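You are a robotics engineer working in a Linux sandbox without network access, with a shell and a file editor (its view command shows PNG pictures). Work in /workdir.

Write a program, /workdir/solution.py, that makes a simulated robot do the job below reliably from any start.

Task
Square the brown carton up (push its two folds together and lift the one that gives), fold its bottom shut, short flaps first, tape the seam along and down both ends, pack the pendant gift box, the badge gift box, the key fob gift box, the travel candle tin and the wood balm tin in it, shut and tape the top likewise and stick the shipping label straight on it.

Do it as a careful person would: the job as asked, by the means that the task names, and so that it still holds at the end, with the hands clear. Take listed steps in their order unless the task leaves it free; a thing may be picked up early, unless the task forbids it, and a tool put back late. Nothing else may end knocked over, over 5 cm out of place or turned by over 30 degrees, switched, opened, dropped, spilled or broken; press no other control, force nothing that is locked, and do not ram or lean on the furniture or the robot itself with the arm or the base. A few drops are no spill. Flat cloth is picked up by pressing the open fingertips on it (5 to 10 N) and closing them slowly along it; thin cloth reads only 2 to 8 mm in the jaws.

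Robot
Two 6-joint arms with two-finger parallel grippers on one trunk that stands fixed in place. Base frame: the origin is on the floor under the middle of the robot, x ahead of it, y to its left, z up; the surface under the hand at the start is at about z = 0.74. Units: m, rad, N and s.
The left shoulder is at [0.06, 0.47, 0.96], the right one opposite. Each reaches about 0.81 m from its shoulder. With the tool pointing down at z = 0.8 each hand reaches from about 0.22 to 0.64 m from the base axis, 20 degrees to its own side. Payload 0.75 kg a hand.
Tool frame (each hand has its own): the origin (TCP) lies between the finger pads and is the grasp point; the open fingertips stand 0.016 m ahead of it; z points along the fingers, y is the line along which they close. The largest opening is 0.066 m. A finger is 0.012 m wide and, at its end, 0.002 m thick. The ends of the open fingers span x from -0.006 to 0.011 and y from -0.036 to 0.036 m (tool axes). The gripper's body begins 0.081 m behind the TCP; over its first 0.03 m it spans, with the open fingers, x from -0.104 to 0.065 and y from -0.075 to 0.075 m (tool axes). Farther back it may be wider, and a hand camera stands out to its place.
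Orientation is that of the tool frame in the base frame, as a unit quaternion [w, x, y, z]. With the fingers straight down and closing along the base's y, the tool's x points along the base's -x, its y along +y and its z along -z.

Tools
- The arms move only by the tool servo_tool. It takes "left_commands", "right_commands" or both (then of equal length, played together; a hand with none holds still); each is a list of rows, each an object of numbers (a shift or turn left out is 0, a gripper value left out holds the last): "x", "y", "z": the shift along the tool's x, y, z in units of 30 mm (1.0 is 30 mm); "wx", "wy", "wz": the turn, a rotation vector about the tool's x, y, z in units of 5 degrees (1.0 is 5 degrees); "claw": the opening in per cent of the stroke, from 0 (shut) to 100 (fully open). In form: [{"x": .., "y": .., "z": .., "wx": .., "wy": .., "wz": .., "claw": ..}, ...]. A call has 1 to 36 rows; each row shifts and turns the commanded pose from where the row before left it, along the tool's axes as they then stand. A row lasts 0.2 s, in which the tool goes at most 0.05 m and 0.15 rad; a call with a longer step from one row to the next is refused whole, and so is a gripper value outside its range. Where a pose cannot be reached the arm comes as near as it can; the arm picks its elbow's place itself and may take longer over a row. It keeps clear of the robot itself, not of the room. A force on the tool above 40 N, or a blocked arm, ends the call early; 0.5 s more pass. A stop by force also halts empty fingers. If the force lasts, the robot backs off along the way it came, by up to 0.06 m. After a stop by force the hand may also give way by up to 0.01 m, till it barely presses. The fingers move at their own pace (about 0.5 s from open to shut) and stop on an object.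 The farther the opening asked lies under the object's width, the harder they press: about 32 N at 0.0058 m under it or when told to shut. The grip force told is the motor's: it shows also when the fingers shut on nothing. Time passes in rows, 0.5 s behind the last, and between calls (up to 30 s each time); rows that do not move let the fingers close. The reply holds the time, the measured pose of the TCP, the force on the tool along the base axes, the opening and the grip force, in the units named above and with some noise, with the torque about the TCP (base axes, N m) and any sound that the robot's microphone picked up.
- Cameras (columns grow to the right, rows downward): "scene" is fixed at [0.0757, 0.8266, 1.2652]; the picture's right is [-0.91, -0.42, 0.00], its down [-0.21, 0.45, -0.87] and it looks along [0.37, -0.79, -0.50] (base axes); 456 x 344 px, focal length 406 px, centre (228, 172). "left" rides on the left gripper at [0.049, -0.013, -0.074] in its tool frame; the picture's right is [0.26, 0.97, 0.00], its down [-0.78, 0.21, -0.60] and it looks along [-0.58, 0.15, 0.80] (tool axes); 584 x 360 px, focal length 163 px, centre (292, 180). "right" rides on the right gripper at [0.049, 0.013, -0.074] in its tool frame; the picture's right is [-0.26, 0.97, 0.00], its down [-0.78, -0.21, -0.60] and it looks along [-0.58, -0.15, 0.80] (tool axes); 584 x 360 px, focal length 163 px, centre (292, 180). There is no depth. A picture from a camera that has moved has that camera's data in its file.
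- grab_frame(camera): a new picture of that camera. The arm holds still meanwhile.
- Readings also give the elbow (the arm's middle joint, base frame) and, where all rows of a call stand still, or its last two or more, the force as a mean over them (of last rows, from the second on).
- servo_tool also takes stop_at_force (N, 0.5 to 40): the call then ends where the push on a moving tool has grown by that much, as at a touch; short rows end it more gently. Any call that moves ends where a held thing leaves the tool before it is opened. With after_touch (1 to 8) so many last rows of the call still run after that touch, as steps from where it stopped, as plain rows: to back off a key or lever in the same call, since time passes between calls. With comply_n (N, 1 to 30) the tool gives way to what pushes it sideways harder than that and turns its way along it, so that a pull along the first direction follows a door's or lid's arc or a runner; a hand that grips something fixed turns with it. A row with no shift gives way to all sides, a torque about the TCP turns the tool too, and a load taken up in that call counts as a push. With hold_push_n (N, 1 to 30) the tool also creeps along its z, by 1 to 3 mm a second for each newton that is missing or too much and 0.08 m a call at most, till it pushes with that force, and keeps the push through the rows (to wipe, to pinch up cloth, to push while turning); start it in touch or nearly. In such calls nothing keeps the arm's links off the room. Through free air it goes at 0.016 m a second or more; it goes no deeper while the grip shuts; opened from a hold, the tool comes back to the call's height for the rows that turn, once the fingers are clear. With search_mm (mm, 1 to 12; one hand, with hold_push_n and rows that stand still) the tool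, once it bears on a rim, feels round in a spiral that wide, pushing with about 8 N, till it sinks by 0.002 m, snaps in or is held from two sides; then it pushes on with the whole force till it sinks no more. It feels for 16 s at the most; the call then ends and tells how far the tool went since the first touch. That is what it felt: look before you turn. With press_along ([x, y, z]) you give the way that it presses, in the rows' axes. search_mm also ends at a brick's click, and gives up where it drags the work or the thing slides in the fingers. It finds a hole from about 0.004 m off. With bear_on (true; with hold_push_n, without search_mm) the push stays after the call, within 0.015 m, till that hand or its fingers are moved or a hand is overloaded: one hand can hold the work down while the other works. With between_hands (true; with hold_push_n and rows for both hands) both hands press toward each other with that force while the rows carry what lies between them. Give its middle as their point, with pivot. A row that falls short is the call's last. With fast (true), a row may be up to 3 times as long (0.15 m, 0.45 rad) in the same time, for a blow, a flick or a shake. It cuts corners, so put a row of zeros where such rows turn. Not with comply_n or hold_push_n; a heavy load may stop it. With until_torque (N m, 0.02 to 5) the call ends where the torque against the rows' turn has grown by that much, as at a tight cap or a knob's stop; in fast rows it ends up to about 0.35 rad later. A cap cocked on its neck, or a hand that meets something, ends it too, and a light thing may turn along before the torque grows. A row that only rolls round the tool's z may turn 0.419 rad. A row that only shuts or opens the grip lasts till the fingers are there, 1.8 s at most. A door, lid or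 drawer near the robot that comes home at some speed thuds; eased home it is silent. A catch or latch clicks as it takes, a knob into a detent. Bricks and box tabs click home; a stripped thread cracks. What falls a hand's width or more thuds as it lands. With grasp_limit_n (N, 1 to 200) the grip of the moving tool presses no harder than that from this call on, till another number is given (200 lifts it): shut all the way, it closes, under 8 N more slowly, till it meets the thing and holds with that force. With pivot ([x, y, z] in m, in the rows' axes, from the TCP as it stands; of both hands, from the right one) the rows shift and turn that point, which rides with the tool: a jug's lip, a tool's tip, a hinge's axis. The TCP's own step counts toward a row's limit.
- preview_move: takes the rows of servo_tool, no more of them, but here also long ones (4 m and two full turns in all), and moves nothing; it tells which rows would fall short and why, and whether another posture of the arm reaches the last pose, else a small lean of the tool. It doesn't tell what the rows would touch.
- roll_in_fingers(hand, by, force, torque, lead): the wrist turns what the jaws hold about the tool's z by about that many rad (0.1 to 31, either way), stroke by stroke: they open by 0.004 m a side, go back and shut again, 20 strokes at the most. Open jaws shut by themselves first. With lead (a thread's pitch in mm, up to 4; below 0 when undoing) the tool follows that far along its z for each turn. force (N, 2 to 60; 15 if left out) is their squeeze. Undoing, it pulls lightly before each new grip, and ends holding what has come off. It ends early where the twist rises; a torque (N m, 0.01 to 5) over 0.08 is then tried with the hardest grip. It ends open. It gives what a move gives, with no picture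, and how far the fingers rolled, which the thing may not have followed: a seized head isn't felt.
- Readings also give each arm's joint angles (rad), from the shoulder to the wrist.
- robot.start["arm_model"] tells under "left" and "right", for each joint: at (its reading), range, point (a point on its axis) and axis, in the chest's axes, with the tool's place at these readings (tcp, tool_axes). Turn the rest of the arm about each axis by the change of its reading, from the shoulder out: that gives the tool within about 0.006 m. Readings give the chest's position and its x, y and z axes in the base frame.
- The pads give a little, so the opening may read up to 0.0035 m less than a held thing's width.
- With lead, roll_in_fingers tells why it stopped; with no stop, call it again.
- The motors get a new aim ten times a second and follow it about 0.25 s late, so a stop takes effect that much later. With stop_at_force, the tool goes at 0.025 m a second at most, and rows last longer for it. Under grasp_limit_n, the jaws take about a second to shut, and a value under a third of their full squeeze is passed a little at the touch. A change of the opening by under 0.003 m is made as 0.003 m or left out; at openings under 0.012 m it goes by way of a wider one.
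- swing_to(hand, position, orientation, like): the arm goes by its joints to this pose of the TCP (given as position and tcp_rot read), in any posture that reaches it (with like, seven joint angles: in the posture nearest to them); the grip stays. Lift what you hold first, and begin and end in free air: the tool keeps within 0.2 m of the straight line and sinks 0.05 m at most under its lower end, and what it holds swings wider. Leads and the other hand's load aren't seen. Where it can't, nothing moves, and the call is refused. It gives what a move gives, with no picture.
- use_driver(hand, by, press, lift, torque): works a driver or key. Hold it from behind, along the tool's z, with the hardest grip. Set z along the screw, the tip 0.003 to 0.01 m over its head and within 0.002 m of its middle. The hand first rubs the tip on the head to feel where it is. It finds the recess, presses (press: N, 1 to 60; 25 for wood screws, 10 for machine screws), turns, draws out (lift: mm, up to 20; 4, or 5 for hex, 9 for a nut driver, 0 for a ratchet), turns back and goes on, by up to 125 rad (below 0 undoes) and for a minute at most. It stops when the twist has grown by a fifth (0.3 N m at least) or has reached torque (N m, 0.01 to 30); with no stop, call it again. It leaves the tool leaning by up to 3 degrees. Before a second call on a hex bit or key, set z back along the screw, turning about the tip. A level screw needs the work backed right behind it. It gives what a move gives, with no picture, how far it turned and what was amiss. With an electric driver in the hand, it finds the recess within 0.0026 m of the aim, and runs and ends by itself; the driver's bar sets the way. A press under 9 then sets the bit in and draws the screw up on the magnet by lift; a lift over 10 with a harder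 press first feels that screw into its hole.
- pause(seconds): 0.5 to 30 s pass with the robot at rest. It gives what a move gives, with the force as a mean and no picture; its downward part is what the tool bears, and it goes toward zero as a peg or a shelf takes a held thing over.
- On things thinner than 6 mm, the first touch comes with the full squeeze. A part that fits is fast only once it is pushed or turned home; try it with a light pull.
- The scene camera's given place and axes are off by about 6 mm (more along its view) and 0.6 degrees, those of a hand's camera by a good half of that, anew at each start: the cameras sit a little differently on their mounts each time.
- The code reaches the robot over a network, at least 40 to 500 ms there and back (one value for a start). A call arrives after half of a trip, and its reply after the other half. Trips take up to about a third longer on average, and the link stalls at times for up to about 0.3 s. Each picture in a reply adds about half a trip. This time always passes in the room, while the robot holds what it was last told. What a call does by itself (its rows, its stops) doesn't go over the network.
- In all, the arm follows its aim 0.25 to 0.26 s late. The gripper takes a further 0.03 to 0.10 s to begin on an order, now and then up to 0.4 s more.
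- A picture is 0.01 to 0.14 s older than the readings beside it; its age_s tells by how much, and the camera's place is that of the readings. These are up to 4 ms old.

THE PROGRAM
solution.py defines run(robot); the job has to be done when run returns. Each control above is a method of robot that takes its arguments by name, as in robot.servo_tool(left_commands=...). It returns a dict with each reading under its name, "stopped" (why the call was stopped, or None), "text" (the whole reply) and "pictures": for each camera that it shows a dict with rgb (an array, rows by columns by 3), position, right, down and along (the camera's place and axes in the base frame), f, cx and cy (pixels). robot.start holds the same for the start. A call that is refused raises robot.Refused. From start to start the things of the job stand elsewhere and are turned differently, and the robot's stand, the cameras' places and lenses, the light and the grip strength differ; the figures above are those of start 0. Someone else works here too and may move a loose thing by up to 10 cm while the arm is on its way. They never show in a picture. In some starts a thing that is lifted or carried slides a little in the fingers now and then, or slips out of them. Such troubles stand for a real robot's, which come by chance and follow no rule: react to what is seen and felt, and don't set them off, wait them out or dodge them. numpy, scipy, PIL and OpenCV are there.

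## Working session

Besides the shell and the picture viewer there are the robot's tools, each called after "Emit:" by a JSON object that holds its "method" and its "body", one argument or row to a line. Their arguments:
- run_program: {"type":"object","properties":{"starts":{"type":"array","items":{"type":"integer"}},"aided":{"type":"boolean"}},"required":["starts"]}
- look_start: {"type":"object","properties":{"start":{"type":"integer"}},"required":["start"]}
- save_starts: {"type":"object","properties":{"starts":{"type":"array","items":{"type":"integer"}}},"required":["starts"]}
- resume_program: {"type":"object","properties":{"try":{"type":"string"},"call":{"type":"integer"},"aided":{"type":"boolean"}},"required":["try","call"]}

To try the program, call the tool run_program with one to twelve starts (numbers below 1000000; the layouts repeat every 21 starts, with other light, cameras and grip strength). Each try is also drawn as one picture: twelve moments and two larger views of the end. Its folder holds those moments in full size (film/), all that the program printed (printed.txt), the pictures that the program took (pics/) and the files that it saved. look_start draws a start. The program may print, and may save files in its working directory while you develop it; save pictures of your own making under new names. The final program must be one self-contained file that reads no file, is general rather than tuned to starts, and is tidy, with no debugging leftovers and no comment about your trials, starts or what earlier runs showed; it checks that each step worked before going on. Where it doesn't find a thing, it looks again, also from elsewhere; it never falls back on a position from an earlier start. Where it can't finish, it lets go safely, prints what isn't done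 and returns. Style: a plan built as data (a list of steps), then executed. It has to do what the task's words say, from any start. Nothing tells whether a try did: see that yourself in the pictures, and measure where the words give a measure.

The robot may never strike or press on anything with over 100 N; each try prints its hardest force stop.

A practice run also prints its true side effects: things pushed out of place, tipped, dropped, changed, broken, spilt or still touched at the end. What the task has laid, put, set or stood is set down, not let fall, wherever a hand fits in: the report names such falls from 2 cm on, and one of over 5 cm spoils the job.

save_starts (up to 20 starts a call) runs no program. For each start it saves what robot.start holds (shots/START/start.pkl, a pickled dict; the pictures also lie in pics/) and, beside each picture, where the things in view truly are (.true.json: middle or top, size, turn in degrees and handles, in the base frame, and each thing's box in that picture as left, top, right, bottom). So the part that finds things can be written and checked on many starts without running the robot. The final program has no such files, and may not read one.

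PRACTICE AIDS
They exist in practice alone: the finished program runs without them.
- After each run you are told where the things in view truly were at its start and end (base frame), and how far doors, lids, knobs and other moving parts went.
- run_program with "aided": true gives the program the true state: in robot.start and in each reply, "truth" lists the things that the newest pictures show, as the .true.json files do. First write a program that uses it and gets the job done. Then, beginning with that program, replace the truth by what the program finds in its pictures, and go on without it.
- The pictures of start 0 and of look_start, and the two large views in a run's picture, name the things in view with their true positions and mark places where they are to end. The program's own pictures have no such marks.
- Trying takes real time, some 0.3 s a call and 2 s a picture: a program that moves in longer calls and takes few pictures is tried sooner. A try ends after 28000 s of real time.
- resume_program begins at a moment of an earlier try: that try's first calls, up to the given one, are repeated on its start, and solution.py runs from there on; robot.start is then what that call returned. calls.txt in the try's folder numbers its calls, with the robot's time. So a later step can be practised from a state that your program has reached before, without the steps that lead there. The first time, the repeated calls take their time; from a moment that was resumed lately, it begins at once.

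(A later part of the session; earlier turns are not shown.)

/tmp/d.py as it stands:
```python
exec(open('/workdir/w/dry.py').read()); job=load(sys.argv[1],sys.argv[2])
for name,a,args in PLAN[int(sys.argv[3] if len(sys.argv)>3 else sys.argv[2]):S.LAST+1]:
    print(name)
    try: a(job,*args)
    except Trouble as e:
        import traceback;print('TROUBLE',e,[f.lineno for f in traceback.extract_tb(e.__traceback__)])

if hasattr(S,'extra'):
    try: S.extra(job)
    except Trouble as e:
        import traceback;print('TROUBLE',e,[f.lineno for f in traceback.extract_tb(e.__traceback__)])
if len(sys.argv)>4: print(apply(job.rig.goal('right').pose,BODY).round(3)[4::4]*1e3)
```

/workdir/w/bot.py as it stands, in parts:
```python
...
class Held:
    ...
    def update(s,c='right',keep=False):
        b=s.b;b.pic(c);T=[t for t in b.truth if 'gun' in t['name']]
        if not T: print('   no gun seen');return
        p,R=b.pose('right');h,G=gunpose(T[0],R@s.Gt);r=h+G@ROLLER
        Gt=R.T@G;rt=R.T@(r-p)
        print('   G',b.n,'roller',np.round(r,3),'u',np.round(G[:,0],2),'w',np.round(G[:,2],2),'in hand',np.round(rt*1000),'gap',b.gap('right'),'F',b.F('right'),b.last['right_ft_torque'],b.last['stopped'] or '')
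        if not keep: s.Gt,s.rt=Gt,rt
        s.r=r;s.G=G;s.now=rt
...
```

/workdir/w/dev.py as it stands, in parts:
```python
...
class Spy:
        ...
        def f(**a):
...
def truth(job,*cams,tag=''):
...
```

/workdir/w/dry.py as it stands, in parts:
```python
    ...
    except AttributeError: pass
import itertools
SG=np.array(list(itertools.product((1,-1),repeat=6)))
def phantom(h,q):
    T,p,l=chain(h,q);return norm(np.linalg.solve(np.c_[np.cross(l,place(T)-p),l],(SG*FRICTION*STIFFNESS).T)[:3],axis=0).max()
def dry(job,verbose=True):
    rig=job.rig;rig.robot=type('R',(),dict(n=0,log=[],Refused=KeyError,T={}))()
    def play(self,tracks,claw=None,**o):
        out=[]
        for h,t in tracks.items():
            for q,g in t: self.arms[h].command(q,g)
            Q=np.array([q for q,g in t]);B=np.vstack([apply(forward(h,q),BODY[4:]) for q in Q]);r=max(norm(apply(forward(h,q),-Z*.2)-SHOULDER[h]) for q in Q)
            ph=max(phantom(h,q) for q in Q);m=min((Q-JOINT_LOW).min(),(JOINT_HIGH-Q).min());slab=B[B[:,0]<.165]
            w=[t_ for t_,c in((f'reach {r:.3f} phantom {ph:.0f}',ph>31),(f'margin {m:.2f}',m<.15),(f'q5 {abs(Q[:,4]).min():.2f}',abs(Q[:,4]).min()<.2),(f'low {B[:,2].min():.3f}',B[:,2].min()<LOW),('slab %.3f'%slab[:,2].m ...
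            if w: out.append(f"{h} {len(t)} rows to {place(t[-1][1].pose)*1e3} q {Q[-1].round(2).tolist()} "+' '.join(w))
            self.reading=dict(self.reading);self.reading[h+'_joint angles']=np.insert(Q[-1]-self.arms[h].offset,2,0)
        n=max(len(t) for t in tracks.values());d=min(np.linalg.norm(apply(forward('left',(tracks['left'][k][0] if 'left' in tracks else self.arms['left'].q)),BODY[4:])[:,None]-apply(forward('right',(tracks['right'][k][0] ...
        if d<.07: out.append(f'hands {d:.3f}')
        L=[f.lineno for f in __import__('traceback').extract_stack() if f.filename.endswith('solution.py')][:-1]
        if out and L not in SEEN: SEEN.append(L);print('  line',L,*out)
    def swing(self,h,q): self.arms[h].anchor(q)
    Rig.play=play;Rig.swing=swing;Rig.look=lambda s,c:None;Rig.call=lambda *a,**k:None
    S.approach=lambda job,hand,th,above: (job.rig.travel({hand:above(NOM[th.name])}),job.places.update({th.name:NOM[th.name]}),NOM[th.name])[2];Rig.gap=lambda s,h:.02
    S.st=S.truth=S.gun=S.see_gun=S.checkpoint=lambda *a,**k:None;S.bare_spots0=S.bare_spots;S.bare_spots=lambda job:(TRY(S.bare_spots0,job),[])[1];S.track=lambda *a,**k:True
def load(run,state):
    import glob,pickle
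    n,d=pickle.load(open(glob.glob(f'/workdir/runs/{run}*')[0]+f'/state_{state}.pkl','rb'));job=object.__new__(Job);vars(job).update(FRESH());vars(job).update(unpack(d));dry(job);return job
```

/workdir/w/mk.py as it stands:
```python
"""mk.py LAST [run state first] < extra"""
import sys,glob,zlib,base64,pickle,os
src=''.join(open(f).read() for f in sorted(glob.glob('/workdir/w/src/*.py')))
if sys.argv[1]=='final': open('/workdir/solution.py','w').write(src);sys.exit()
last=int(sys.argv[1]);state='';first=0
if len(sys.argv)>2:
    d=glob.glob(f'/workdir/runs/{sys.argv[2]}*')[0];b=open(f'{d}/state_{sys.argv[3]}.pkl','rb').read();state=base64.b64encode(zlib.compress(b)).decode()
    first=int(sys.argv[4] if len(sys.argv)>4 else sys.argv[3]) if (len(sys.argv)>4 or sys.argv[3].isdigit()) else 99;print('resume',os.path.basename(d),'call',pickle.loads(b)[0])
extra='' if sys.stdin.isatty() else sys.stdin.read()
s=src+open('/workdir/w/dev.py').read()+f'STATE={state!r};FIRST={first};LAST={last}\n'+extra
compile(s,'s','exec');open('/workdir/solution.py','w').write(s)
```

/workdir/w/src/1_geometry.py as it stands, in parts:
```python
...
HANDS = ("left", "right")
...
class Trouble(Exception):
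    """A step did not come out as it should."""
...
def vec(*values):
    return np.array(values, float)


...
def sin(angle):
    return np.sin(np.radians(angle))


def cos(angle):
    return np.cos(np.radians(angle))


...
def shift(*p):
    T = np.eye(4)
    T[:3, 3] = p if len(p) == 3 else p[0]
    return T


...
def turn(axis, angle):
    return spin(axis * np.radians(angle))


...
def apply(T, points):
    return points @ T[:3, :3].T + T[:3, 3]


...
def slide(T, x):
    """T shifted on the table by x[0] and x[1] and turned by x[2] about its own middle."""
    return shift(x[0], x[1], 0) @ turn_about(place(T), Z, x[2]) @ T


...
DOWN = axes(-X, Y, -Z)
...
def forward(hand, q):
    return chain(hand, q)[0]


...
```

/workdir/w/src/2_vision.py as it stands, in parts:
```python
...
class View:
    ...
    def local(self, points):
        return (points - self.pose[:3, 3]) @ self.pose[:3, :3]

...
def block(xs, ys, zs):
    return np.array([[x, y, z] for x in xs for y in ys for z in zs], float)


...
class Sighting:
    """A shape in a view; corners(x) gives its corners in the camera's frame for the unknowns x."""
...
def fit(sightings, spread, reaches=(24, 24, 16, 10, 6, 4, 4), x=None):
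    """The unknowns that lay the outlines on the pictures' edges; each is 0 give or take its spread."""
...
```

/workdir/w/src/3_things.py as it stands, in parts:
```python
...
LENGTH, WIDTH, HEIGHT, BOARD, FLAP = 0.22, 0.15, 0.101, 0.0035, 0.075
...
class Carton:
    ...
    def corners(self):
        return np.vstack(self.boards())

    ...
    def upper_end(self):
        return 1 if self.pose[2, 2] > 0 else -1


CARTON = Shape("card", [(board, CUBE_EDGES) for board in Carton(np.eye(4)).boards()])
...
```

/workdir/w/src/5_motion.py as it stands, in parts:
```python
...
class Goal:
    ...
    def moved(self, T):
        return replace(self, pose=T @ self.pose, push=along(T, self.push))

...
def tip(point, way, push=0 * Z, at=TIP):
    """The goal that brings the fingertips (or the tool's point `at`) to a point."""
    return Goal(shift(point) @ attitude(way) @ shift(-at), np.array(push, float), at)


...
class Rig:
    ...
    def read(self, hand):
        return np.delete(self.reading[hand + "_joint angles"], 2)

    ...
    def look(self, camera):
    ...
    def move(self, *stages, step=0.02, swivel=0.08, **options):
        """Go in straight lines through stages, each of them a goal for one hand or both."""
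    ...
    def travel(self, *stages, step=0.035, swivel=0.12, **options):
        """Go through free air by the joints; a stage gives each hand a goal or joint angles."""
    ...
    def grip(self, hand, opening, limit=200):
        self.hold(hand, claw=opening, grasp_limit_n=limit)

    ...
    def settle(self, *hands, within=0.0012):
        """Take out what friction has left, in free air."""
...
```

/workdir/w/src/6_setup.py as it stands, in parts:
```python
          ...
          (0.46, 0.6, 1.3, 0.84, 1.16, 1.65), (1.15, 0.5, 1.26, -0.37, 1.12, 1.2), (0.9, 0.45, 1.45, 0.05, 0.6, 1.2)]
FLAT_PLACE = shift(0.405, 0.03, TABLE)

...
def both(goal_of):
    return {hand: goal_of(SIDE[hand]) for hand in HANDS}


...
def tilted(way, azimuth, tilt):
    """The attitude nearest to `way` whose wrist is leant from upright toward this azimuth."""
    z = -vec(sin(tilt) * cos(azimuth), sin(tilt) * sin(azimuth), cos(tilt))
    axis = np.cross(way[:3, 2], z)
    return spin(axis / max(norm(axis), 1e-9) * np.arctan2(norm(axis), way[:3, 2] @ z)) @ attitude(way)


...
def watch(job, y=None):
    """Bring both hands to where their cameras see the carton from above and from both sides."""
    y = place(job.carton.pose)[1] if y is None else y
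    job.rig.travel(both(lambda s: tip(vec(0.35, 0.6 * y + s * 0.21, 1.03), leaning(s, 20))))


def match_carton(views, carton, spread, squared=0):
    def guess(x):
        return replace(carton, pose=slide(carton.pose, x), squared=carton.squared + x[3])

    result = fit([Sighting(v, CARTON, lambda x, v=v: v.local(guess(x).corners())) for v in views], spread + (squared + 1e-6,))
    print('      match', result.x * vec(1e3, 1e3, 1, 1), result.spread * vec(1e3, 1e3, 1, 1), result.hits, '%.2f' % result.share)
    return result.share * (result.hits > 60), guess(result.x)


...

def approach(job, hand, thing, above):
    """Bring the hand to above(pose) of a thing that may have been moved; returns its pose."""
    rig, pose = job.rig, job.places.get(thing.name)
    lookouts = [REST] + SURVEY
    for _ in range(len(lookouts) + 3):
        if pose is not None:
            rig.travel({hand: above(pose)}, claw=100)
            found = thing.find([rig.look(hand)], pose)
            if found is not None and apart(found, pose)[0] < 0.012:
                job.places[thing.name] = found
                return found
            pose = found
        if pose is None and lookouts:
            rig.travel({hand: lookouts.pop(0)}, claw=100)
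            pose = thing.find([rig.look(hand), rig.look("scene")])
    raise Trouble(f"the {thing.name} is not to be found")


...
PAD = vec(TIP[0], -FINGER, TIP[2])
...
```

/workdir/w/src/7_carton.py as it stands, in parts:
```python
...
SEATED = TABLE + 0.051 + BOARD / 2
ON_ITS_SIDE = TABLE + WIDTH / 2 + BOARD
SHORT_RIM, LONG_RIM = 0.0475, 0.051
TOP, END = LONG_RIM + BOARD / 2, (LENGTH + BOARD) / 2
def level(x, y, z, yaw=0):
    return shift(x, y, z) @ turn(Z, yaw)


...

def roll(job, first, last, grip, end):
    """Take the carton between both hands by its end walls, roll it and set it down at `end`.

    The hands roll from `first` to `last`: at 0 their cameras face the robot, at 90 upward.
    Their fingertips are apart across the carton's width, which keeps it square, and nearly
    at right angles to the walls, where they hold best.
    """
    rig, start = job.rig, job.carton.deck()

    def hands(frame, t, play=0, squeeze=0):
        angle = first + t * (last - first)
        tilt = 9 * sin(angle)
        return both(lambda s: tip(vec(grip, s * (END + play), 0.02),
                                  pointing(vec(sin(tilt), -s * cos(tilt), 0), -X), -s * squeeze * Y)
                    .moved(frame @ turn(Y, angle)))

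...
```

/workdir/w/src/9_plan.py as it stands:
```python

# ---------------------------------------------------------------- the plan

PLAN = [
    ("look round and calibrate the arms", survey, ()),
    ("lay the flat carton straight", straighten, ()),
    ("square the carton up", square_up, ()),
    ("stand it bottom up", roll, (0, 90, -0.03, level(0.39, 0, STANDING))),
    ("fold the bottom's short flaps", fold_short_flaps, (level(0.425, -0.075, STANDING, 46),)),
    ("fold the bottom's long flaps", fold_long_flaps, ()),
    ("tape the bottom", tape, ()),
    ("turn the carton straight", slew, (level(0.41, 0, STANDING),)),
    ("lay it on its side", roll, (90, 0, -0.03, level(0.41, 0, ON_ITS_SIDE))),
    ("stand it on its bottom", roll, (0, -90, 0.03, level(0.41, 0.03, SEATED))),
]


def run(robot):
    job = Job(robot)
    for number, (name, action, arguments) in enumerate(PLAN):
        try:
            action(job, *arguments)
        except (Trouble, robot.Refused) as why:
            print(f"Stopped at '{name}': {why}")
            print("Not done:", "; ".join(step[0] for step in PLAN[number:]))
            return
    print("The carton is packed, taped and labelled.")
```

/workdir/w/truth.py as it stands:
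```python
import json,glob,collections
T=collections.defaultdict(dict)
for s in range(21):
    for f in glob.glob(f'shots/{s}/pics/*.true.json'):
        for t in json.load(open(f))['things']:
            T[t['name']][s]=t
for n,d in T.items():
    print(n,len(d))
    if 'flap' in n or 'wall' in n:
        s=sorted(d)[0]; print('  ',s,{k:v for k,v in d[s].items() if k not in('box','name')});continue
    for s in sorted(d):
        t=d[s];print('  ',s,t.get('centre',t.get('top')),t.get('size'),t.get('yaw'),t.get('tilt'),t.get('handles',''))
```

```bash
cd /workdir; python3 - <<'EOF'
s=open('w/dry.py').read()
s=s.replace("def dry(job,verbose=True):",'''import json,glob
LAY={}
for n_ in range(5):
    T_={t['name']:t for f in glob.glob(f'/workdir/shots/{n_}/pics/*.true.json') for t in json.load(open(f))['things']}
    L_={k:(shift(vec(*t['centre']))@turn(Z,t['yaw']),vec(*t['size'])/2) for k,t in T_.items() if 'carton' not in k and 'feeder' not in k}
    L_['feeder']=(L_['shipping label'][0]@shift(0,.026,-.038),vec(.06,.059,.0375))
    G_=shift(.407 if n_==2 else .357,-.308,.769)@turn(Z,5);L_['gun']=(G_@shift(.006,0,0),vec(.064,.016,.016))
    for a_ in(0,30,60): L_[f'gun roll{a_}']=(G_@shift(.129,.026,0)@turn(Z,a_),vec(.046,.046,.029))
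    L_['gun head']=(G_@shift(.2,-.012,0),vec(.047,.034,.029));LAY[n_]=L_
def dense(xs,ys,zs): return block(*[np.linspace(a,b,2+int(abs(b-a)/.012)) for a,b in(xs,ys,zs)])
DENSE=np.vstack([dense((-.02,.02),(-.078,.078),(-.071,-.096)),dense((.04,.062),(-.03,.03),(-.071,-.091)),dense((-.115,0),(-.02,.02),(-.094,-.139)),dense((-.03,.03),(-.03,.03),(-.096,-.2))])
def fingers(g): return np.vstack([block((-.002-.012*t,.008+.012*t),(s*g/2,s*(g/2+.002+.022*min(1,2*t))),(.016-.087*t,)) for s in(1,-1) for t in np.linspace(0,1,8)])
CLAW={'left':.066,'right':.066};SKIP=set();ONLY=range(5)
def near(h,Q):
    P=np.vstack([apply(forward(h,q),np.vstack([DENSE,fingers(CLAW[h])])) for q in Q]);P=P[P[:,2]<.83];o={}
    for n in ONLY:
        for k,(T,half) in LAY[n].items():
            if len(P) and not any(s in k for s in SKIP):
                d=abs(apply(inv(T),P))-half;d=(norm(np.maximum(d,0),axis=1)+np.minimum(d.max(1),0)).min()
                if d<min(.008,o.get(k[:5],(1,))[0]): o[k[:5]]=(d,n)
    return ' '.join(f'{k}@{n}:{d*1e3:.0f}' for k,(d,n) in o.items())
def dry(job,verbose=True):''')
s=s.replace("            if w: out.append","            c=claw.get(h) if isinstance(claw,dict) else claw\n            if c is not None: CLAW[h]=c*.00066\n            nr=near(h,Q);w+=[nr] if nr else []\n            if w: out.append")
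open('w/dry.py','w').write(s)
s=open('w/src/7_carton.py').read()
s=s.replace("def roll(job, first, last, grip, end):","def roll(job, first, last, grip, end):").replace("tip(vec(grip, s * (END + play), 0.02),","tip(vec(grip[0], s * (END + play), grip[1]),")
open('w/src/7_carton.py','w').write(s)
s=open('w/src/9_plan.py').read()
s=s.replace("(0, 90, -0.03, level(0.39","(0, 90, (-0.03, 0.02), level(0.39").replace("(90, 0, -0.03, level(0.41, 0, ON_ITS_SIDE))","(90, 0, (-0.03, 0.025), level(0.385, 0.02, ON_ITS_SIDE))").replace("(0, -90, 0.03, level(0.41, 0.03, SEATED))","(0, -90, (0.03, 0.025), level(0.41, 0.03, SEATED))")
open('w/src/9_plan.py','w').write(s)
EOF
python3 w/mk.py 9 </dev/null; python3 /tmp/d.py 058 2 | cut -c1-250
```

```text
square the carton up
  line [951] left 5 rows to [410.4 236.4 765.6] q [0.35, 0.55, 2.01, 1.01, 0.63, -0.5] key f@1:3
  line [953] left 6 rows to [410.5 224.4 753.6] q [0.38, 0.59, 1.99, 1.04, 0.61, -0.51] key f@1:-1 shipp@3:8
  line [955] left 43 rows to [410.9 115.2 760.7] q [0.6, 0.68, 1.79, 1.1, 0.58, -0.32] key f@1:-1 shipp@3:8
  line [957, 776] left 4 rows to [410.9 132.  755.4] q [0.52, 0.7, 1.86, 1.4, 0.66, -0.69] low 0.752 key f@1:2
stand it bottom up
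  line [1009] left 7 rows to [380.7 171.6 838. ] q [0.3, 0.79, 2.08, 1.86, 1.49, -1.32] key f@0:-2 shipp@4:3
  line [1011] left 5 rows to [380.8 157.6 838. ] q [0.34, 0.8, 2.07, 1.9, 1.48, -1.31] key f@0:-2 shipp@4:3
  line [1014] right 4 rows to [ 410.  -128.   893.5] q [0.39, 0.59, 1.98, 1.82, 1.23, 0.56] gun r@0:0
  line [1015] right 13 rows to [ 410.  -142.   895.5] q [0.36, 0.57, 2.0, 1.79, 1.25, 0.56] gun r@0:-1
fold the bottom's short flaps
  line [1039] hands 0.045
  line [1041] right 9 rows to [393.  -23.9 974.3] q [0.9, 0.68, 0.84, 0.09, 1.52, 0.9] reach 0.575 phantom 39 hands 0.041
  line [1042] right 1 rows to [393.  -23.9 959.3] q [0.9, 0.68, 0.89, 0.09, 1.47, 0.89] reach 0.570 phantom 36 hands 0.058
  line [1043] right 8 rows to [393.  -23.9 887.3] q [0.9, 0.71, 1.07, 0.09, 1.25, 0.87] reach 0.567 phantom 35 hands 0.058
  line [1044] hands 0.064
  line [1045] right 1 rows to [393.  -34.2 887.5] q [0.91, 0.75, 1.0, 0.02, 1.37, 0.91] reach 0.558 phantom 31 hands 0.062
  line [1047] right 20 rows to [ 503.8 -146.9  887.4] q [0.59, 0.79, 0.92, 0.1, 1.45, -0.22] reach 0.567 phantom 35
  line [1049] right 1 rows to [ 496.7 -140.1  894.3] q [0.59, 0.79, 0.9, 0.17, 1.49, -0.24] reach 0.569 phantom 36 hands 0.065
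  line [1050] right 5 rows to [ 499.  -142.3  958.3] q [0.51, 0.86, 0.6, 0.38, 1.78, -0.23] reach 0.594 phantom 61
  line [1051] right 11 rows to [ 486.2 -145.  1032.7] q [0.65, 0.18, 1.59, -0.01, 0.68, 0.0] reach 0.582 phantom 44
fold the bottom's long flaps
tape the bottom
  line [1269, 1113] right 3 rows to [ 406.8 -303.6  794. ] q [0.59, 0.31, 2.38, -1.89, 0.3, -0.81] gun@2:0 gun r@0:6
  line [1269, 1115] right 4 rows to [ 406.8 -303.6  764. ] q [0.59, 0.42, 2.37, -2.17, 0.34, -0.52] gun@2:0 gun r@0:6
  line [1269, 1117, 757] right 1 rows to [ 406.8 -303.6  764. ] q [0.59, 0.42, 2.37, -2.17, 0.34, -0.52] gun@0:-15 gun r@0:6
  line [1269, 1123] right 34 rows to [ 488.8 -268.5  911.9] q [0.2, 0.28, 1.9, 0.96, 0.77, -2.69] gun@2:-14 gun r@0:-1
  line [1276, 1197] hands 0.055
  line [1276, 1198] hands 0.055
  line [1277, 1225, 776] hands 0.058
  line [1277, 1226, 776] hands 0.058
  line [1277, 1227] hands 0.068
  line [1288, 1135] right 34 rows to [ 406.8 -303.6  764. ] q [0.59, 0.42, 2.37, -2.17, 0.34, -0.52] gun@0:-15 gun r@0:-1
  line [1288, 1137, 757] right 1 rows to [ 406.8 -303.6  764. ] q [0.59, 0.42, 2.37, -2.17, 0.34, -0.52] gun@2:3 gun r@0:7
  line [1288, 1138, 776] right 5 rows to [ 396.8 -303.6  854. ] q [0.61, 0.09, 2.39, -1.18, 0.32, -1.53] gun@2:3
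  line [1289, 1246] right 14 rows to [ 535.5 -201.4  999.9] q [0.38, 0.58, 0.98, 0.38, 1.45, 1.09] reach 0.560 phantom 32
turn the carton straight
lay it on its side
stand it on its bottom
```

```bash
cd /workdir; sed -i 's/(0, 90, (-0.03, 0.02), level(0.39/(0, 90, (-0.035, 0.028), level(0.39/; s/(90, 0, (-0.03, 0.025)/(90, 0, (-0.035, 0.028)/; s/(0, -90, (0.03, 0.025)/(0, -90, (0.03, 0.028)/' w/src/9_plan.py; sed -i 's/FLAT_PLACE = shift(0.405, 0.03, TABLE)/FLAT_PLACE = shift(0.405, 0.02, TABLE)/' w/src/6_setup.py; python3 w/mk.py 9 </dev/null; python3 /tmp/d.py 058 2 | cut -c1-250 | grep -v "^  line \[12[0-9][0-9],"; python3 w/mk.py 9 074 8 </dev/null
```

```text
square the carton up
  line [951] left 5 rows to [410.4 236.4 765.6] q [0.35, 0.55, 2.01, 1.01, 0.63, -0.5] key f@1:3
  line [953] left 6 rows to [410.5 224.4 753.6] q [0.38, 0.59, 1.99, 1.04, 0.61, -0.51] key f@1:-1 shipp@3:8
  line [955] left 43 rows to [410.9 115.2 760.7] q [0.6, 0.68, 1.79, 1.1, 0.58, -0.32] key f@1:-1 shipp@3:8
  line [957, 776] left 4 rows to [410.9 132.  755.4] q [0.52, 0.7, 1.86, 1.4, 0.66, -0.69] low 0.752 key f@1:2
stand it bottom up
  line [1009] left 7 rows to [375.7 171.6 846. ] q [0.3, 0.76, 2.11, 1.87, 1.49, -1.32] key f@0:6
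  line [1011] left 5 rows to [375.8 157.6 846. ] q [0.34, 0.77, 2.09, 1.91, 1.48, -1.31] key f@0:6
  line [1014] right 4 rows to [ 418.  -128.   898.5] q [0.38, 0.59, 1.95, 1.8, 1.23, 0.59] gun r@0:2
  line [1015] right 13 rows to [ 418.  -142.   900.5] q [0.35, 0.57, 1.97, 1.77, 1.25, 0.59] gun r@0:3
fold the bottom's short flaps
  line [1039] hands 0.045
  line [1041] right 9 rows to [393.  -23.9 974.3] q [0.9, 0.68, 0.84, 0.09, 1.52, 0.9] reach 0.575 phantom 39 hands 0.041
  line [1042] right 1 rows to [393.  -23.9 959.3] q [0.9, 0.68, 0.89, 0.09, 1.47, 0.89] reach 0.570 phantom 36 hands 0.058
  line [1043] right 8 rows to [393.  -23.9 887.3] q [0.9, 0.71, 1.07, 0.09, 1.25, 0.87] reach 0.567 phantom 35 hands 0.058
  line [1044] hands 0.064
  line [1045] right 1 rows to [393.  -34.2 887.5] q [0.91, 0.75, 1.0, 0.02, 1.37, 0.91] reach 0.558 phantom 31 hands 0.062
  line [1047] right 20 rows to [ 503.8 -146.9  887.4] q [0.59, 0.79, 0.92, 0.1, 1.45, -0.22] reach 0.567 phantom 35
  line [1049] right 1 rows to [ 496.7 -140.1  894.3] q [0.59, 0.79, 0.9, 0.17, 1.49, -0.24] reach 0.569 phantom 36 hands 0.065
  line [1050] right 5 rows to [ 499.  -142.3  958.3] q [0.51, 0.86, 0.6, 0.38, 1.78, -0.23] reach 0.594 phantom 61
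  line [1051] right 11 rows to [ 486.2 -145.  1032.7] q [0.65, 0.18, 1.59, -0.01, 0.68, 0.0] reach 0.582 phantom 44
fold the bottom's long flaps
tape the bottom
turn the carton straight
lay it on its side
stand it on its bottom
resume 074_start14 call 290
```

Emit:
{"method": "resume_program", "body": {
  "try": "074_start14",
  "call": 290,
  "aided": true
}}

```text
start 14: the program ran to its end; ended at 569 s after 30 calls; force stops 0; side effects: none; picture: runs/075_start14/film.png
truly, at the start (base frame, m): brown carton middle [0.425, 0.105, 0.742], turned -90.0 degrees; pendant gift box middle [0.31, 0.295, 0.753], turned -86.0 degrees; brown carton inside top [0.38, 0.105, 0.818], turned -90.0 degrees; badge gift box middle [0.315, 0.39, 0.756], turned -96.0 degrees; key fob gift box middle [0.395, 0.3, 0.751], turned -93.0 degrees; travel candle tin middle [0.405, 0.4, 0.759], turned -90.0 degrees; wood balm tin middle [0.435, -0.39, 0.752], turned -90.0 degrees; shipping label middle [0.54, 0.34, 0.815], turned -90.0 degrees; brown carton back bottom flap middle [0.336, -0.045, 0.751], turned to 0.0 degrees (shut 90.0, open 0.0); brown carton right bottom flap middle [0.34, -0.08, 0.744], turned to -0.0 degrees (shut 90.0, open 0.0); brown carton front bottom flap middle [0.336, 0.105, 0.742], turned to 0.0 degrees (shut 90.0, open 0.0); brown carton back wall middle [0.425, -0.045, 0.751], turned to 178.0 degrees (shut 90.0, open 0.0); brown carton left bottom flap middle [0.34, 0.14, 0.748], turned to 0.0 degrees (shut 90.0, open 0.0); brown carton left wall middle [0.425, 0.14, 0.748], turned to 2.0 degrees (shut 90.0, open 0.0); brown carton back top flap middle [0.514, -0.045, 0.751], turned to 0.0 degrees (shut 90.0, open 0.0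); label feeder middle [0.566, 0.34, 0.777], turned -90.0 degrees
truly, at the end (base frame, m): brown carton middle [0.489, 0.033, 0.792], turned -91.0 degrees; pendant gift box middle [0.31, 0.295, 0.753], turned -86.0 degrees; brown carton inside top [0.412, 0.033, 0.748], turned -91.0 degrees; badge gift box middle [0.315, 0.39, 0.756], turned -96.0 degrees; key fob gift box middle [0.395, 0.3, 0.751], turned -93.0 degrees; travel candle tin middle [0.405, 0.4, 0.759], turned -90.0 degrees; wood balm tin middle [0.435, -0.39, 0.752], turned -90.0 degrees; shipping label middle [0.54, 0.34, 0.815], turned -90.0 degrees; brown carton left top flap middle [0.413, 0.142, 0.877], turned to 0.0 degrees (shut 90.0, open 0.0); brown carton right top flap middle [0.411, -0.082, 0.877], turned to -0.0 degrees (shut 90.0, open 0.0); brown carton back top flap middle [0.336, 0.028, 0.881], turned to 1.5 degrees (shut 90.0, open 0.0); brown carton left wall middle [0.413, 0.142, 0.792], turned to 87.5 degrees (shut 90.0, open 0.0); brown carton right wall middle [0.411, -0.082, 0.792], turned to 87.5 degrees (shut 90.0, open 0.0); brown carton front top flap middle [0.489, 0.033, 0.881], turned to 0.0 degrees (shut 90.0, open 0.0); red tape gun middle [0.458, -0.281, 0.769], turned 14.0 degrees; brown carton back wall middle [0.335, 0.028, 0.792], turned to 92.5 degrees (shut 90.0, open 0.0)
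truly, parts that move: brown carton back bottom flap turns from 90 (shut) to 0 (open) degrees: 0 at the start, 0 to 90.4 on the way, 90.3 at the end; brown carton right bottom flap turns from 90 (shut) to 0 (open) degrees: -0 at the start, -0 to 95.3 on the way, 92 at the end; brown carton front bottom flap turns from 90 (shut) to 0 (open) degrees: 0 at the start, 0 to 90.3 on the way, 90.2 at the end; brown carton back wall turns from 90 (shut) to 0 (open) degrees: 178 at the start, 92.5 to 178 on the way, 92.5 at the end; brown carton left bottom flap turns from 90 (shut) to 0 (open) degrees: 0 at the start, 0 to 95.7 on the way, 92.3 at the end; brown carton left wall turns from 90 (shut) to 0 (open) degrees: 2 at the start, 2 to 87.5 on the way, 87.5 at the end; brown carton back top flap turns from 90 (shut) to 0 (open) degrees: 0 at the start, 0 to 1.5 on the way, 1.5 at the end; brown carton right wall turns from 90 (shut) to 0 (open) degrees: 87.4 at the start, 87.4 to 87.5 on the way, 87.5 at the end
      match [ 1.5  0.4 -0.3 -0.8] [0.3 0.6 0.2 0.4] 659 0.93
[8] lay it on its side: done, call 305, t 530.1
   >> 305  c [387.   18.7 818.7] yaw -0.9 est-true [-0.5  1.3 -0.2] 0.5 sq 87.2 wall 87.5 rb 94 lb 94 bb 90
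      match [ 1.2  0.7 -0.1 -0.4] [0.3 0.6 0.2 0.5] 764 0.95
[9] stand it on its bottom: done, call 320, t 567.2
   >> 320  c [412.   30.2 792.2] yaw 0.1 est-true [-0.8  1.1  0.5] -0.2 sq 87.6 wall 87.5 rb 92 lb 92
```

```bash
cd /workdir; python3 - <<'EOF'
import re
s=open('w/src/6_setup.py').read()
a=s.index("def match_carton");b=s.index("def approach")
s=s[:a]+'''def match_carton(views, carton, squared, flaps):
    up = carton.upper_end()

    def guess(x):
        angles = {(up, wall): carton.flaps.get((up, wall), 0) + x[4 + wall] for wall in range(4)}
        return Carton(slide(carton.pose, x), carton.squared + x[3], {**carton.flaps, **angles})

    spread = np.r_[0.03, 0.03, 8, squared, flaps, flaps] + 1e-6
    result = fit([Sighting(v, CARTON, lambda x, v=v: v.local(guess(x).corners())) for v in views], spread)
    print('      match', result.x[:4] * vec(1e3, 1e3, 1, 1), [round(guess(result.x).flaps[up, w]) for w in range(4)], result.spread[4:], result.hits, '%.2f' % result.share)
    return result.share * (result.hits > 60), guess(result.x)


def track(job, cameras=HANDS + ("scene",), guesses=None, squared=0, flaps=(0, 0)):
    """Bring the carton's place on the table up to date.

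    `squared` and `flaps` tell how unsure the angles of its walls and of its upper long and short flaps are.
    """
    views, guesses = [job.rig.look(camera) for camera in cameras], guesses or [job.carton]
    best = (0, None)
    for x, y in ((0, 0), (0, 0.05), (0, -0.05), (0.05, 0), (-0.05, 0), (0, 0.1), (0, -0.1), (0.1, 0), (-0.1, 0)):
        for guess in guesses:
            found = match_carton(views, replace(guess, pose=shift(x, y, 0) @ guess.pose), squared, flaps)
            best = max(best, found, key=lambda pair: pair[0])
            if best[0] > 0.9:
                break
        if best[0] > 0.75:
            job.carton = best[1]
            return
    raise Trouble("the carton does not look as it should")


'''+s[b:]
open('w/src/6_setup.py','w').write(s)
s=open('w/src/7_carton.py').read()
s+='''

def on_long_flap(side, angle, radius, gap):
    """A point off the outer face of the far (1) or near (-1) long flap, and the way to push the flap in."""
    inward, height = radius * sin(angle) - gap * cos(angle), radius * cos(angle) + gap * sin(angle)
    return vec(side * (WIDTH / 2 + 0.001 - inward), 0, LONG_RIM + height), -vec(side * cos(angle), 0, sin(angle))


def spread_long_flaps(job):
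    """Bend both long flaps out, to make room for a hand in the carton."""
    rig, deck = job.rig, job.carton.deck()
    ways = {1: tilted(DOWN, 115, 42), -1: tilted(DOWN, 265, 35)}

    def pushing(angle, radius, force=0):
        def finger(side):
            point, inward = on_long_flap(side, angle, radius, -0.006)
            return tip(point, ways[side], -force * inward).moved(deck)

        return both(finger)

    rig.travel(pushing(6, 0.11), claw=0)
    rig.move(pushing(10, 0.06))
    rig.settle(*HANDS)
    rig.move(*[pushing(angle, 0.06, force) for angle, force in ((0, 0), (-8, 4), (-20, 6), (-35, 6), (-50, 6), (-65, 5), (-SPREAD, 5))], step=0.008)
    truth(job, "scene", "left")
    rig.move(*[pushing(angle, 0.06) for angle in (-65, -45, -25)], pushing(-10, 0.11), step=0.012)
    up = job.carton.upper_end()
    job.carton.flaps.update({(up, 0): -40, (up, 2): -40})
    watch(job)
    track(job, flaps=(12, 0))
SPREAD = 80
'''
open('w/src/7_carton.py','w').write(s)
s=open('w/src/9_plan.py').read()
s=s.replace("SEATED))),\n]",'SEATED))),\n    ("open the top wide", spread_long_flaps, ()),\n]')
open('w/src/9_plan.py','w').write(s)
EOF
python3 w/mk.py 10 075 10 </dev/null; python3 /tmp/d.py 075 10 | cut -c1-250
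```

```text
resume 075_start14 call 320
open the top wide
  line [1106] hands 0.043
  line [1107] hands 0.043
  line [1109] hands 0.038
  line [1111] hands 0.042
```

```bash
cd /workdir; python3 - <<'EOF'
s=open('w/dry.py').read()
a=s.index("        n=max(len(t) for t in tracks.values());d=");b=s.index("        L=[f.lineno")
s=s[:a]+'''        n=max(len(t) for t in tracks.values());PT=lambda h,k:apply(forward(h,tracks[h][k][0] if h in tracks else self.arms[h].q),np.vstack([DENSE,fingers(CLAW[h])]))
        d=min(cKDTree(PT('left',k)).query(PT('right',k))[0].min() for k in range(n))
        if d<.04: out.append(f'hands {d:.3f}')
'''+s[b:]
s=s.replace("import itertools","import itertools\nfrom scipy.spatial import cKDTree")
open('w/dry.py','w').write(s)
EOF
python3 /tmp/d.py 075 10 | cut -c1-250; sed -i 's/ways = {1: tilted(DOWN, 115, 42), -1: tilted(DOWN, 265, 35)}/ways = {1: tilted(DOWN, 110, 45), -1: tilted(turn(Z, -25) @ DOWN, 262, 42)}/' w/src/7_carton.py;python3 w/mk.py 10 075 10 </dev/null; python3 /tmp/d.py 075 10 | cut -c1-250;  python3 /tmp/d.py 064 4 | cut -c1-250 | grep hands
```

```text
open the top wide
  line [1106] hands 0.037
  line [1107] hands 0.037
  line [1109] hands 0.037
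resume 075_start14 call 320
open the top wide
  line [1106] hands 0.032
  line [1107] hands 0.032
  line [1079] hands 0.031
  line [1081] hands 0.031
  line [1106] hands 0.032
  line [1107] hands 0.032
```

```bash
cd /workdir; sed -i 's/ways = {1: tilted(DOWN, 110, 45), -1: tilted(turn(Z, -25) @ DOWN, 262, 42)}/ways = {1: tilted(DOWN, 110, 45), -1: tilted(DOWN, 265, 42)}/' w/src/7_carton.py;python3 w/mk.py 10 075 10 </dev/null; python3 /tmp/d.py 075 10 | cut -c1-250
```

```text
resume 075_start14 call 320
open the top wide
```

Emit:
{"method": "resume_program", "body": {
  "try": "075_start14",
  "call": 320,
  "aided": true
}}

```text
start 14: the program ran to its end; ended at 592 s after 14 calls; force stops 0; side effects: none; picture: runs/076_start14/film.png
truly, at the start (base frame, m): brown carton middle [0.425, 0.105, 0.742], turned -90.0 degrees; pendant gift box middle [0.31, 0.295, 0.753], turned -86.0 degrees; brown carton inside top [0.38, 0.105, 0.818], turned -90.0 degrees; badge gift box middle [0.315, 0.39, 0.756], turned -96.0 degrees; key fob gift box middle [0.395, 0.3, 0.751], turned -93.0 degrees; travel candle tin middle [0.405, 0.4, 0.759], turned -90.0 degrees; wood balm tin middle [0.435, -0.39, 0.752], turned -90.0 degrees; shipping label middle [0.54, 0.34, 0.815], turned -90.0 degrees; brown carton back bottom flap middle [0.336, -0.045, 0.751], turned to 0.0 degrees (shut 90.0, open 0.0); brown carton right bottom flap middle [0.34, -0.08, 0.744], turned to -0.0 degrees (shut 90.0, open 0.0); brown carton front bottom flap middle [0.336, 0.105, 0.742], turned to 0.0 degrees (shut 90.0, open 0.0); brown carton back wall middle [0.425, -0.045, 0.751], turned to 178.0 degrees (shut 90.0, open 0.0); brown carton left bottom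 flap middle [0.34, 0.14, 0.748], turned to 0.0 degrees (shut 90.0, open 0.0); brown carton left wall middle [0.425, 0.14, 0.748], turned to 2.0 degrees (shut 90.0, open 0.0); brown carton back top flap middle [0.514, -0.045, 0.751], turned to 0.0 degrees (shut 90.0, open 0.0); label feeder middle [0.566, 0.34, 0.777], turned -90.0 degrees
truly, at the end (base frame, m): brown carton middle [0.435, -0.036, 0.792], turned -141.0 degrees; pendant gift box middle [0.31, 0.295, 0.753], turned -86.0 degrees; brown carton inside top [0.387, 0.024, 0.748], turned -141.0 degrees; badge gift box middle [0.315, 0.39, 0.756], turned -96.0 degrees; key fob gift box middle [0.395, 0.3, 0.751], turned -93.0 degrees; travel candle tin middle [0.405, 0.4, 0.759], turned -90.0 degrees; wood balm tin middle [0.435, -0.39, 0.752], turned -90.0 degrees; shipping label middle [0.54, 0.34, 0.815], turned -90.0 degrees; brown carton back top flap middle [0.333, 0.081, 0.881], turned to -1.4 degrees (shut 90.0, open 0.0); brown carton right top flap middle [0.297, -0.048, 0.877], turned to -1.2 degrees (shut 90.0, open 0.0); brown carton front top flap middle [0.435, -0.036, 0.881], turned to -0.9 degrees (shut 90.0, open 0.0); brown carton left top flap middle [0.485, 0.104, 0.873], turned to -27.0 degrees (shut 90.0, open 0.0); brown carton back wall middle [0.334, 0.08, 0.792], turned to 92.5 degrees (shut 90.0, open 0.0); brown carton right wall middle [0.297, -0.048, 0.792], turned to 87.5 degrees (shut 90.0, open 0.0); red tape gun middle [0.458, -0.281, 0.769], turned 14.0 degrees; brown carton left wall middle [0.472, 0.092, 0.792], turned to 87.5 degrees (shut 90.0, open 0.0)
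truly, parts that move: brown carton back bottom flap turns from 90 (shut) to 0 (open) degrees: 0 at the start, 0 to 90.4 on the way, 90.3 at the end; brown carton right bottom flap turns from 90 (shut) to 0 (open) degrees: -0 at the start, -0 to 95.2 on the way, 91.6 at the end; brown carton front bottom flap turns from 90 (shut) to 0 (open) degrees: 0 at the start, 0 to 90.3 on the way, 90.2 at the end; brown carton back wall turns from 90 (shut) to 0 (open) degrees: 178 at the start, 92.5 to 178 on the way, 92.5 at the end; brown carton left bottom flap turns from 90 (shut) to 0 (open) degrees: 0 at the start, 0 to 95.6 on the way, 92 at the end; brown carton left wall turns from 90 (shut) to 0 (open) degrees: 2 at the start, 2 to 87.5 on the way, 87.5 at the end; brown carton back top flap turns from 90 (shut) to 0 (open) degrees: 0 at the start, -1.5 to 1.5 on the way, -1.4 at the end; brown carton right wall turns from 90 (shut) to 0 (open) degrees: 87.4 at the start, 87.4 to 87.5 on the way, 87.5 at the end
   >> 328  c [403.7  30.  792.2] yaw -50.0 est-true [3.8 6.6 0.5] 49.9 sq 87.6 wall 87.5 rt -6 lt -54 lb 92 rb 92
      match [-13.9 -13.4   5.3   0. ] [-38, 0, -40, 0] [4.6 0.  2.  0. ] 153 0.19
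      match [-16.7  13.8   4.5  -0. ] [-37, 0, -40, 0] [4.3 0.  3.  0. ] 157 0.17
      match [-16.2  35.2   3.    0. ] [-39, 0, -37, 0] [5.5 0.  1.4 0. ] 146 0.18
      match [-28.7 -19.4  -4.9  -0. ] [-40, 0, -39, 0] [6.5 0.  4.5 0. ] 91 0.12
      match [-13.9  16.7  -0.2  -0. ] [-37, 0, -40, 0] [ 3.3  0.  11.9  0. ] 167 0.19
      match [-11.9 -31.6   5.2   0. ] [-38, 0, -44, 0] [3.3 0.  3.3 0. ] 160 0.17
      match [-7.2  6.6  3.2  0. ] [-37, 0, -41, 0] [8.3 0.  3.7 0. ] 28 0.04
      match [ 4.6 -4.8  3.6 -0. ] [-39, 0, -37, 0] [10.   0.   2.3  0. ] 34 0.04
      match [28.5 10.5 -2.5  0. ] [-38, 0, -50, 0] [5.9 0.  1.7 0. ] 190 0.23
FAILED at call 333 Trouble the carton does not look as it should ['spread_long_flaps:1115', 'track:871']
   >> 334  c [384.5  22.  792. ] yaw -50.6 est-true [ 9.7 26.5  0.8] 50.5 sq 87.6 wall 87.5 lt -27
```

```bash
cd /workdir; python3 - <<'EOF'
s=open('w/src/7_carton.py').read()
s=s.replace("ways = {1: tilted(DOWN, 110, 45), -1: tilted(DOWN, 265, 42)}","ways = {1: tilted(turn(Z, 90) @ DOWN, 122, 44), -1: tilted(turn(Z, -90) @ DOWN, 287, 38)}")
s=s.replace("return tip(point, ways[side], -force * inward).moved(deck)","return tip(point, ways[side], -force * inward, PAD * vec(1, -1, 1)).moved(deck)").replace("radius, -0.006)","radius, -0.004)")
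s=s.replace("rig.travel(pushing(6, 0.11), claw=0)\n    rig.move(pushing(10, 0.06))","rig.travel(pushing(6, 0.11), claw=100)\n    rig.move(pushing(10, 0.06))")
open('w/src/7_carton.py','w').write(s)
EOF
python3 w/mk.py 10 075 10 </dev/null; python3 /tmp/d.py 075 10 | cut -c1-250
```

```text
resume 075_start14 call 320
open the top wide
```

Emit:
{"method": "resume_program", "body": {
  "try": "075_start14",
  "call": 320,
  "aided": true
}}

```text
start 14: the program ran to its end; ended at 591 s after 11 calls; force stops 0; side effects: none; picture: runs/077_start14/film.png
truly, at the start (base frame, m): brown carton middle [0.425, 0.105, 0.742], turned -90.0 degrees; pendant gift box middle [0.31, 0.295, 0.753], turned -86.0 degrees; brown carton inside top [0.38, 0.105, 0.818], turned -90.0 degrees; badge gift box middle [0.315, 0.39, 0.756], turned -96.0 degrees; key fob gift box middle [0.395, 0.3, 0.751], turned -93.0 degrees; travel candle tin middle [0.405, 0.4, 0.759], turned -90.0 degrees; wood balm tin middle [0.435, -0.39, 0.752], turned -90.0 degrees; shipping label middle [0.54, 0.34, 0.815], turned -90.0 degrees; brown carton back bottom flap middle [0.336, -0.045, 0.751], turned to 0.0 degrees (shut 90.0, open 0.0); brown carton right bottom flap middle [0.34, -0.08, 0.744], turned to -0.0 degrees (shut 90.0, open 0.0); brown carton front bottom flap middle [0.336, 0.105, 0.742], turned to 0.0 degrees (shut 90.0, open 0.0); brown carton back wall middle [0.425, -0.045, 0.751], turned to 178.0 degrees (shut 90.0, open 0.0); brown carton left bottom flap middle [0.34, 0.14, 0.748], turned to 0.0 degrees (shut 90.0, open 0.0); brown carton left wall middle [0.425, 0.14, 0.748], turned to 2.0 degrees (shut 90.0, open 0.0); brown carton back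 top flap middle [0.514, -0.045, 0.751], turned to 0.0 degrees (shut 90.0, open 0.0); label feeder middle [0.566, 0.34, 0.777], turned -90.0 degrees
truly, at the end (base frame, m): brown carton middle [0.488, 0.03, 0.792], turned -91.0 degrees; pendant gift box middle [0.31, 0.295, 0.753], turned -86.0 degrees; brown carton inside top [0.412, 0.032, 0.748], turned -91.0 degrees; badge gift box middle [0.315, 0.39, 0.756], turned -96.0 degrees; key fob gift box middle [0.395, 0.3, 0.751], turned -93.0 degrees; travel candle tin middle [0.405, 0.4, 0.759], turned -90.0 degrees; wood balm tin middle [0.435, -0.39, 0.752], turned -90.0 degrees; shipping label middle [0.54, 0.34, 0.815], turned -90.0 degrees; brown carton left top flap middle [0.413, 0.14, 0.877], turned to 0.0 degrees (shut 90.0, open 0.0); brown carton right top flap middle [0.41, -0.083, 0.877], turned to -0.0 degrees (shut 90.0, open 0.0); brown carton back top flap middle [0.309, 0.027, 0.871], turned to -42.7 degrees (shut 90.0, open 0.0); brown carton left wall middle [0.413, 0.14, 0.792], turned to 87.5 degrees (shut 90.0, open 0.0); brown carton right wall middle [0.41, -0.083, 0.792], turned to 87.5 degrees (shut 90.0, open 0.0); brown carton front top flap middle [0.514, 0.03, 0.872], turned to -41.4 degrees (shut 90.0, open 0.0); red tape gun middle [0.458, -0.281, 0.769], turned 14.0 degrees; brown carton back wall middle [0.335, 0.027, 0.792], turned to 92.5 degrees (shut 90.0, open 0.0)
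truly, parts that move: brown carton back bottom flap turns from 90 (shut) to 0 (open) degrees: 0 at the start, 0 to 90.3 on the way, 90.3 at the end; brown carton right bottom flap turns from 90 (shut) to 0 (open) degrees: -0 at the start, -0 to -0 on the way, -0 at the end; brown carton front bottom flap turns from 90 (shut) to 0 (open) degrees: 0 at the start, 0 to 90.2 on the way, 90.2 at the end; brown carton back wall turns from 90 (shut) to 0 (open) degrees: 178 at the start, 92.5 to 178 on the way, 92.5 at the end; brown carton left bottom flap turns from 90 (shut) to 0 (open) degrees: 0 at the start, 0 to 92.3 on the way, 92.3 at the end; brown carton left wall turns from 90 (shut) to 0 (open) degrees: 2 at the start, 2 to 87.5 on the way, 87.5 at the end; brown carton back top flap turns from 90 (shut) to 0 (open) degrees: 0 at the start, -80.9 to 1.5 on the way, -42.7 at the end; brown carton left top flap turns from 90 (shut) to 0 (open) degrees: 0 at the start, 0 to 0 on the way, 0 at the end
   >> 326  c [411.5  27.  792.2] yaw 0.2 est-true [-0.3  4.3  0.6] -0.3 sq 87.6 wall 87.5 bt -81 ft -79 bb 90 fb 90
      match [-1.  -1.5 -0.2 -0. ] [-48, 0, -42, 0] [1.6 0.  0.5 0. ] 727 0.91
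[10] open the top wide: done, call 331, t 588.6
   >> 331  c [411.7  28.7 792.1] yaw -0.2 est-true [-1.5  1.1  0.7] -0.1 sq 87.6 wall 87.5 bt -43 ft -41 lb 92
```

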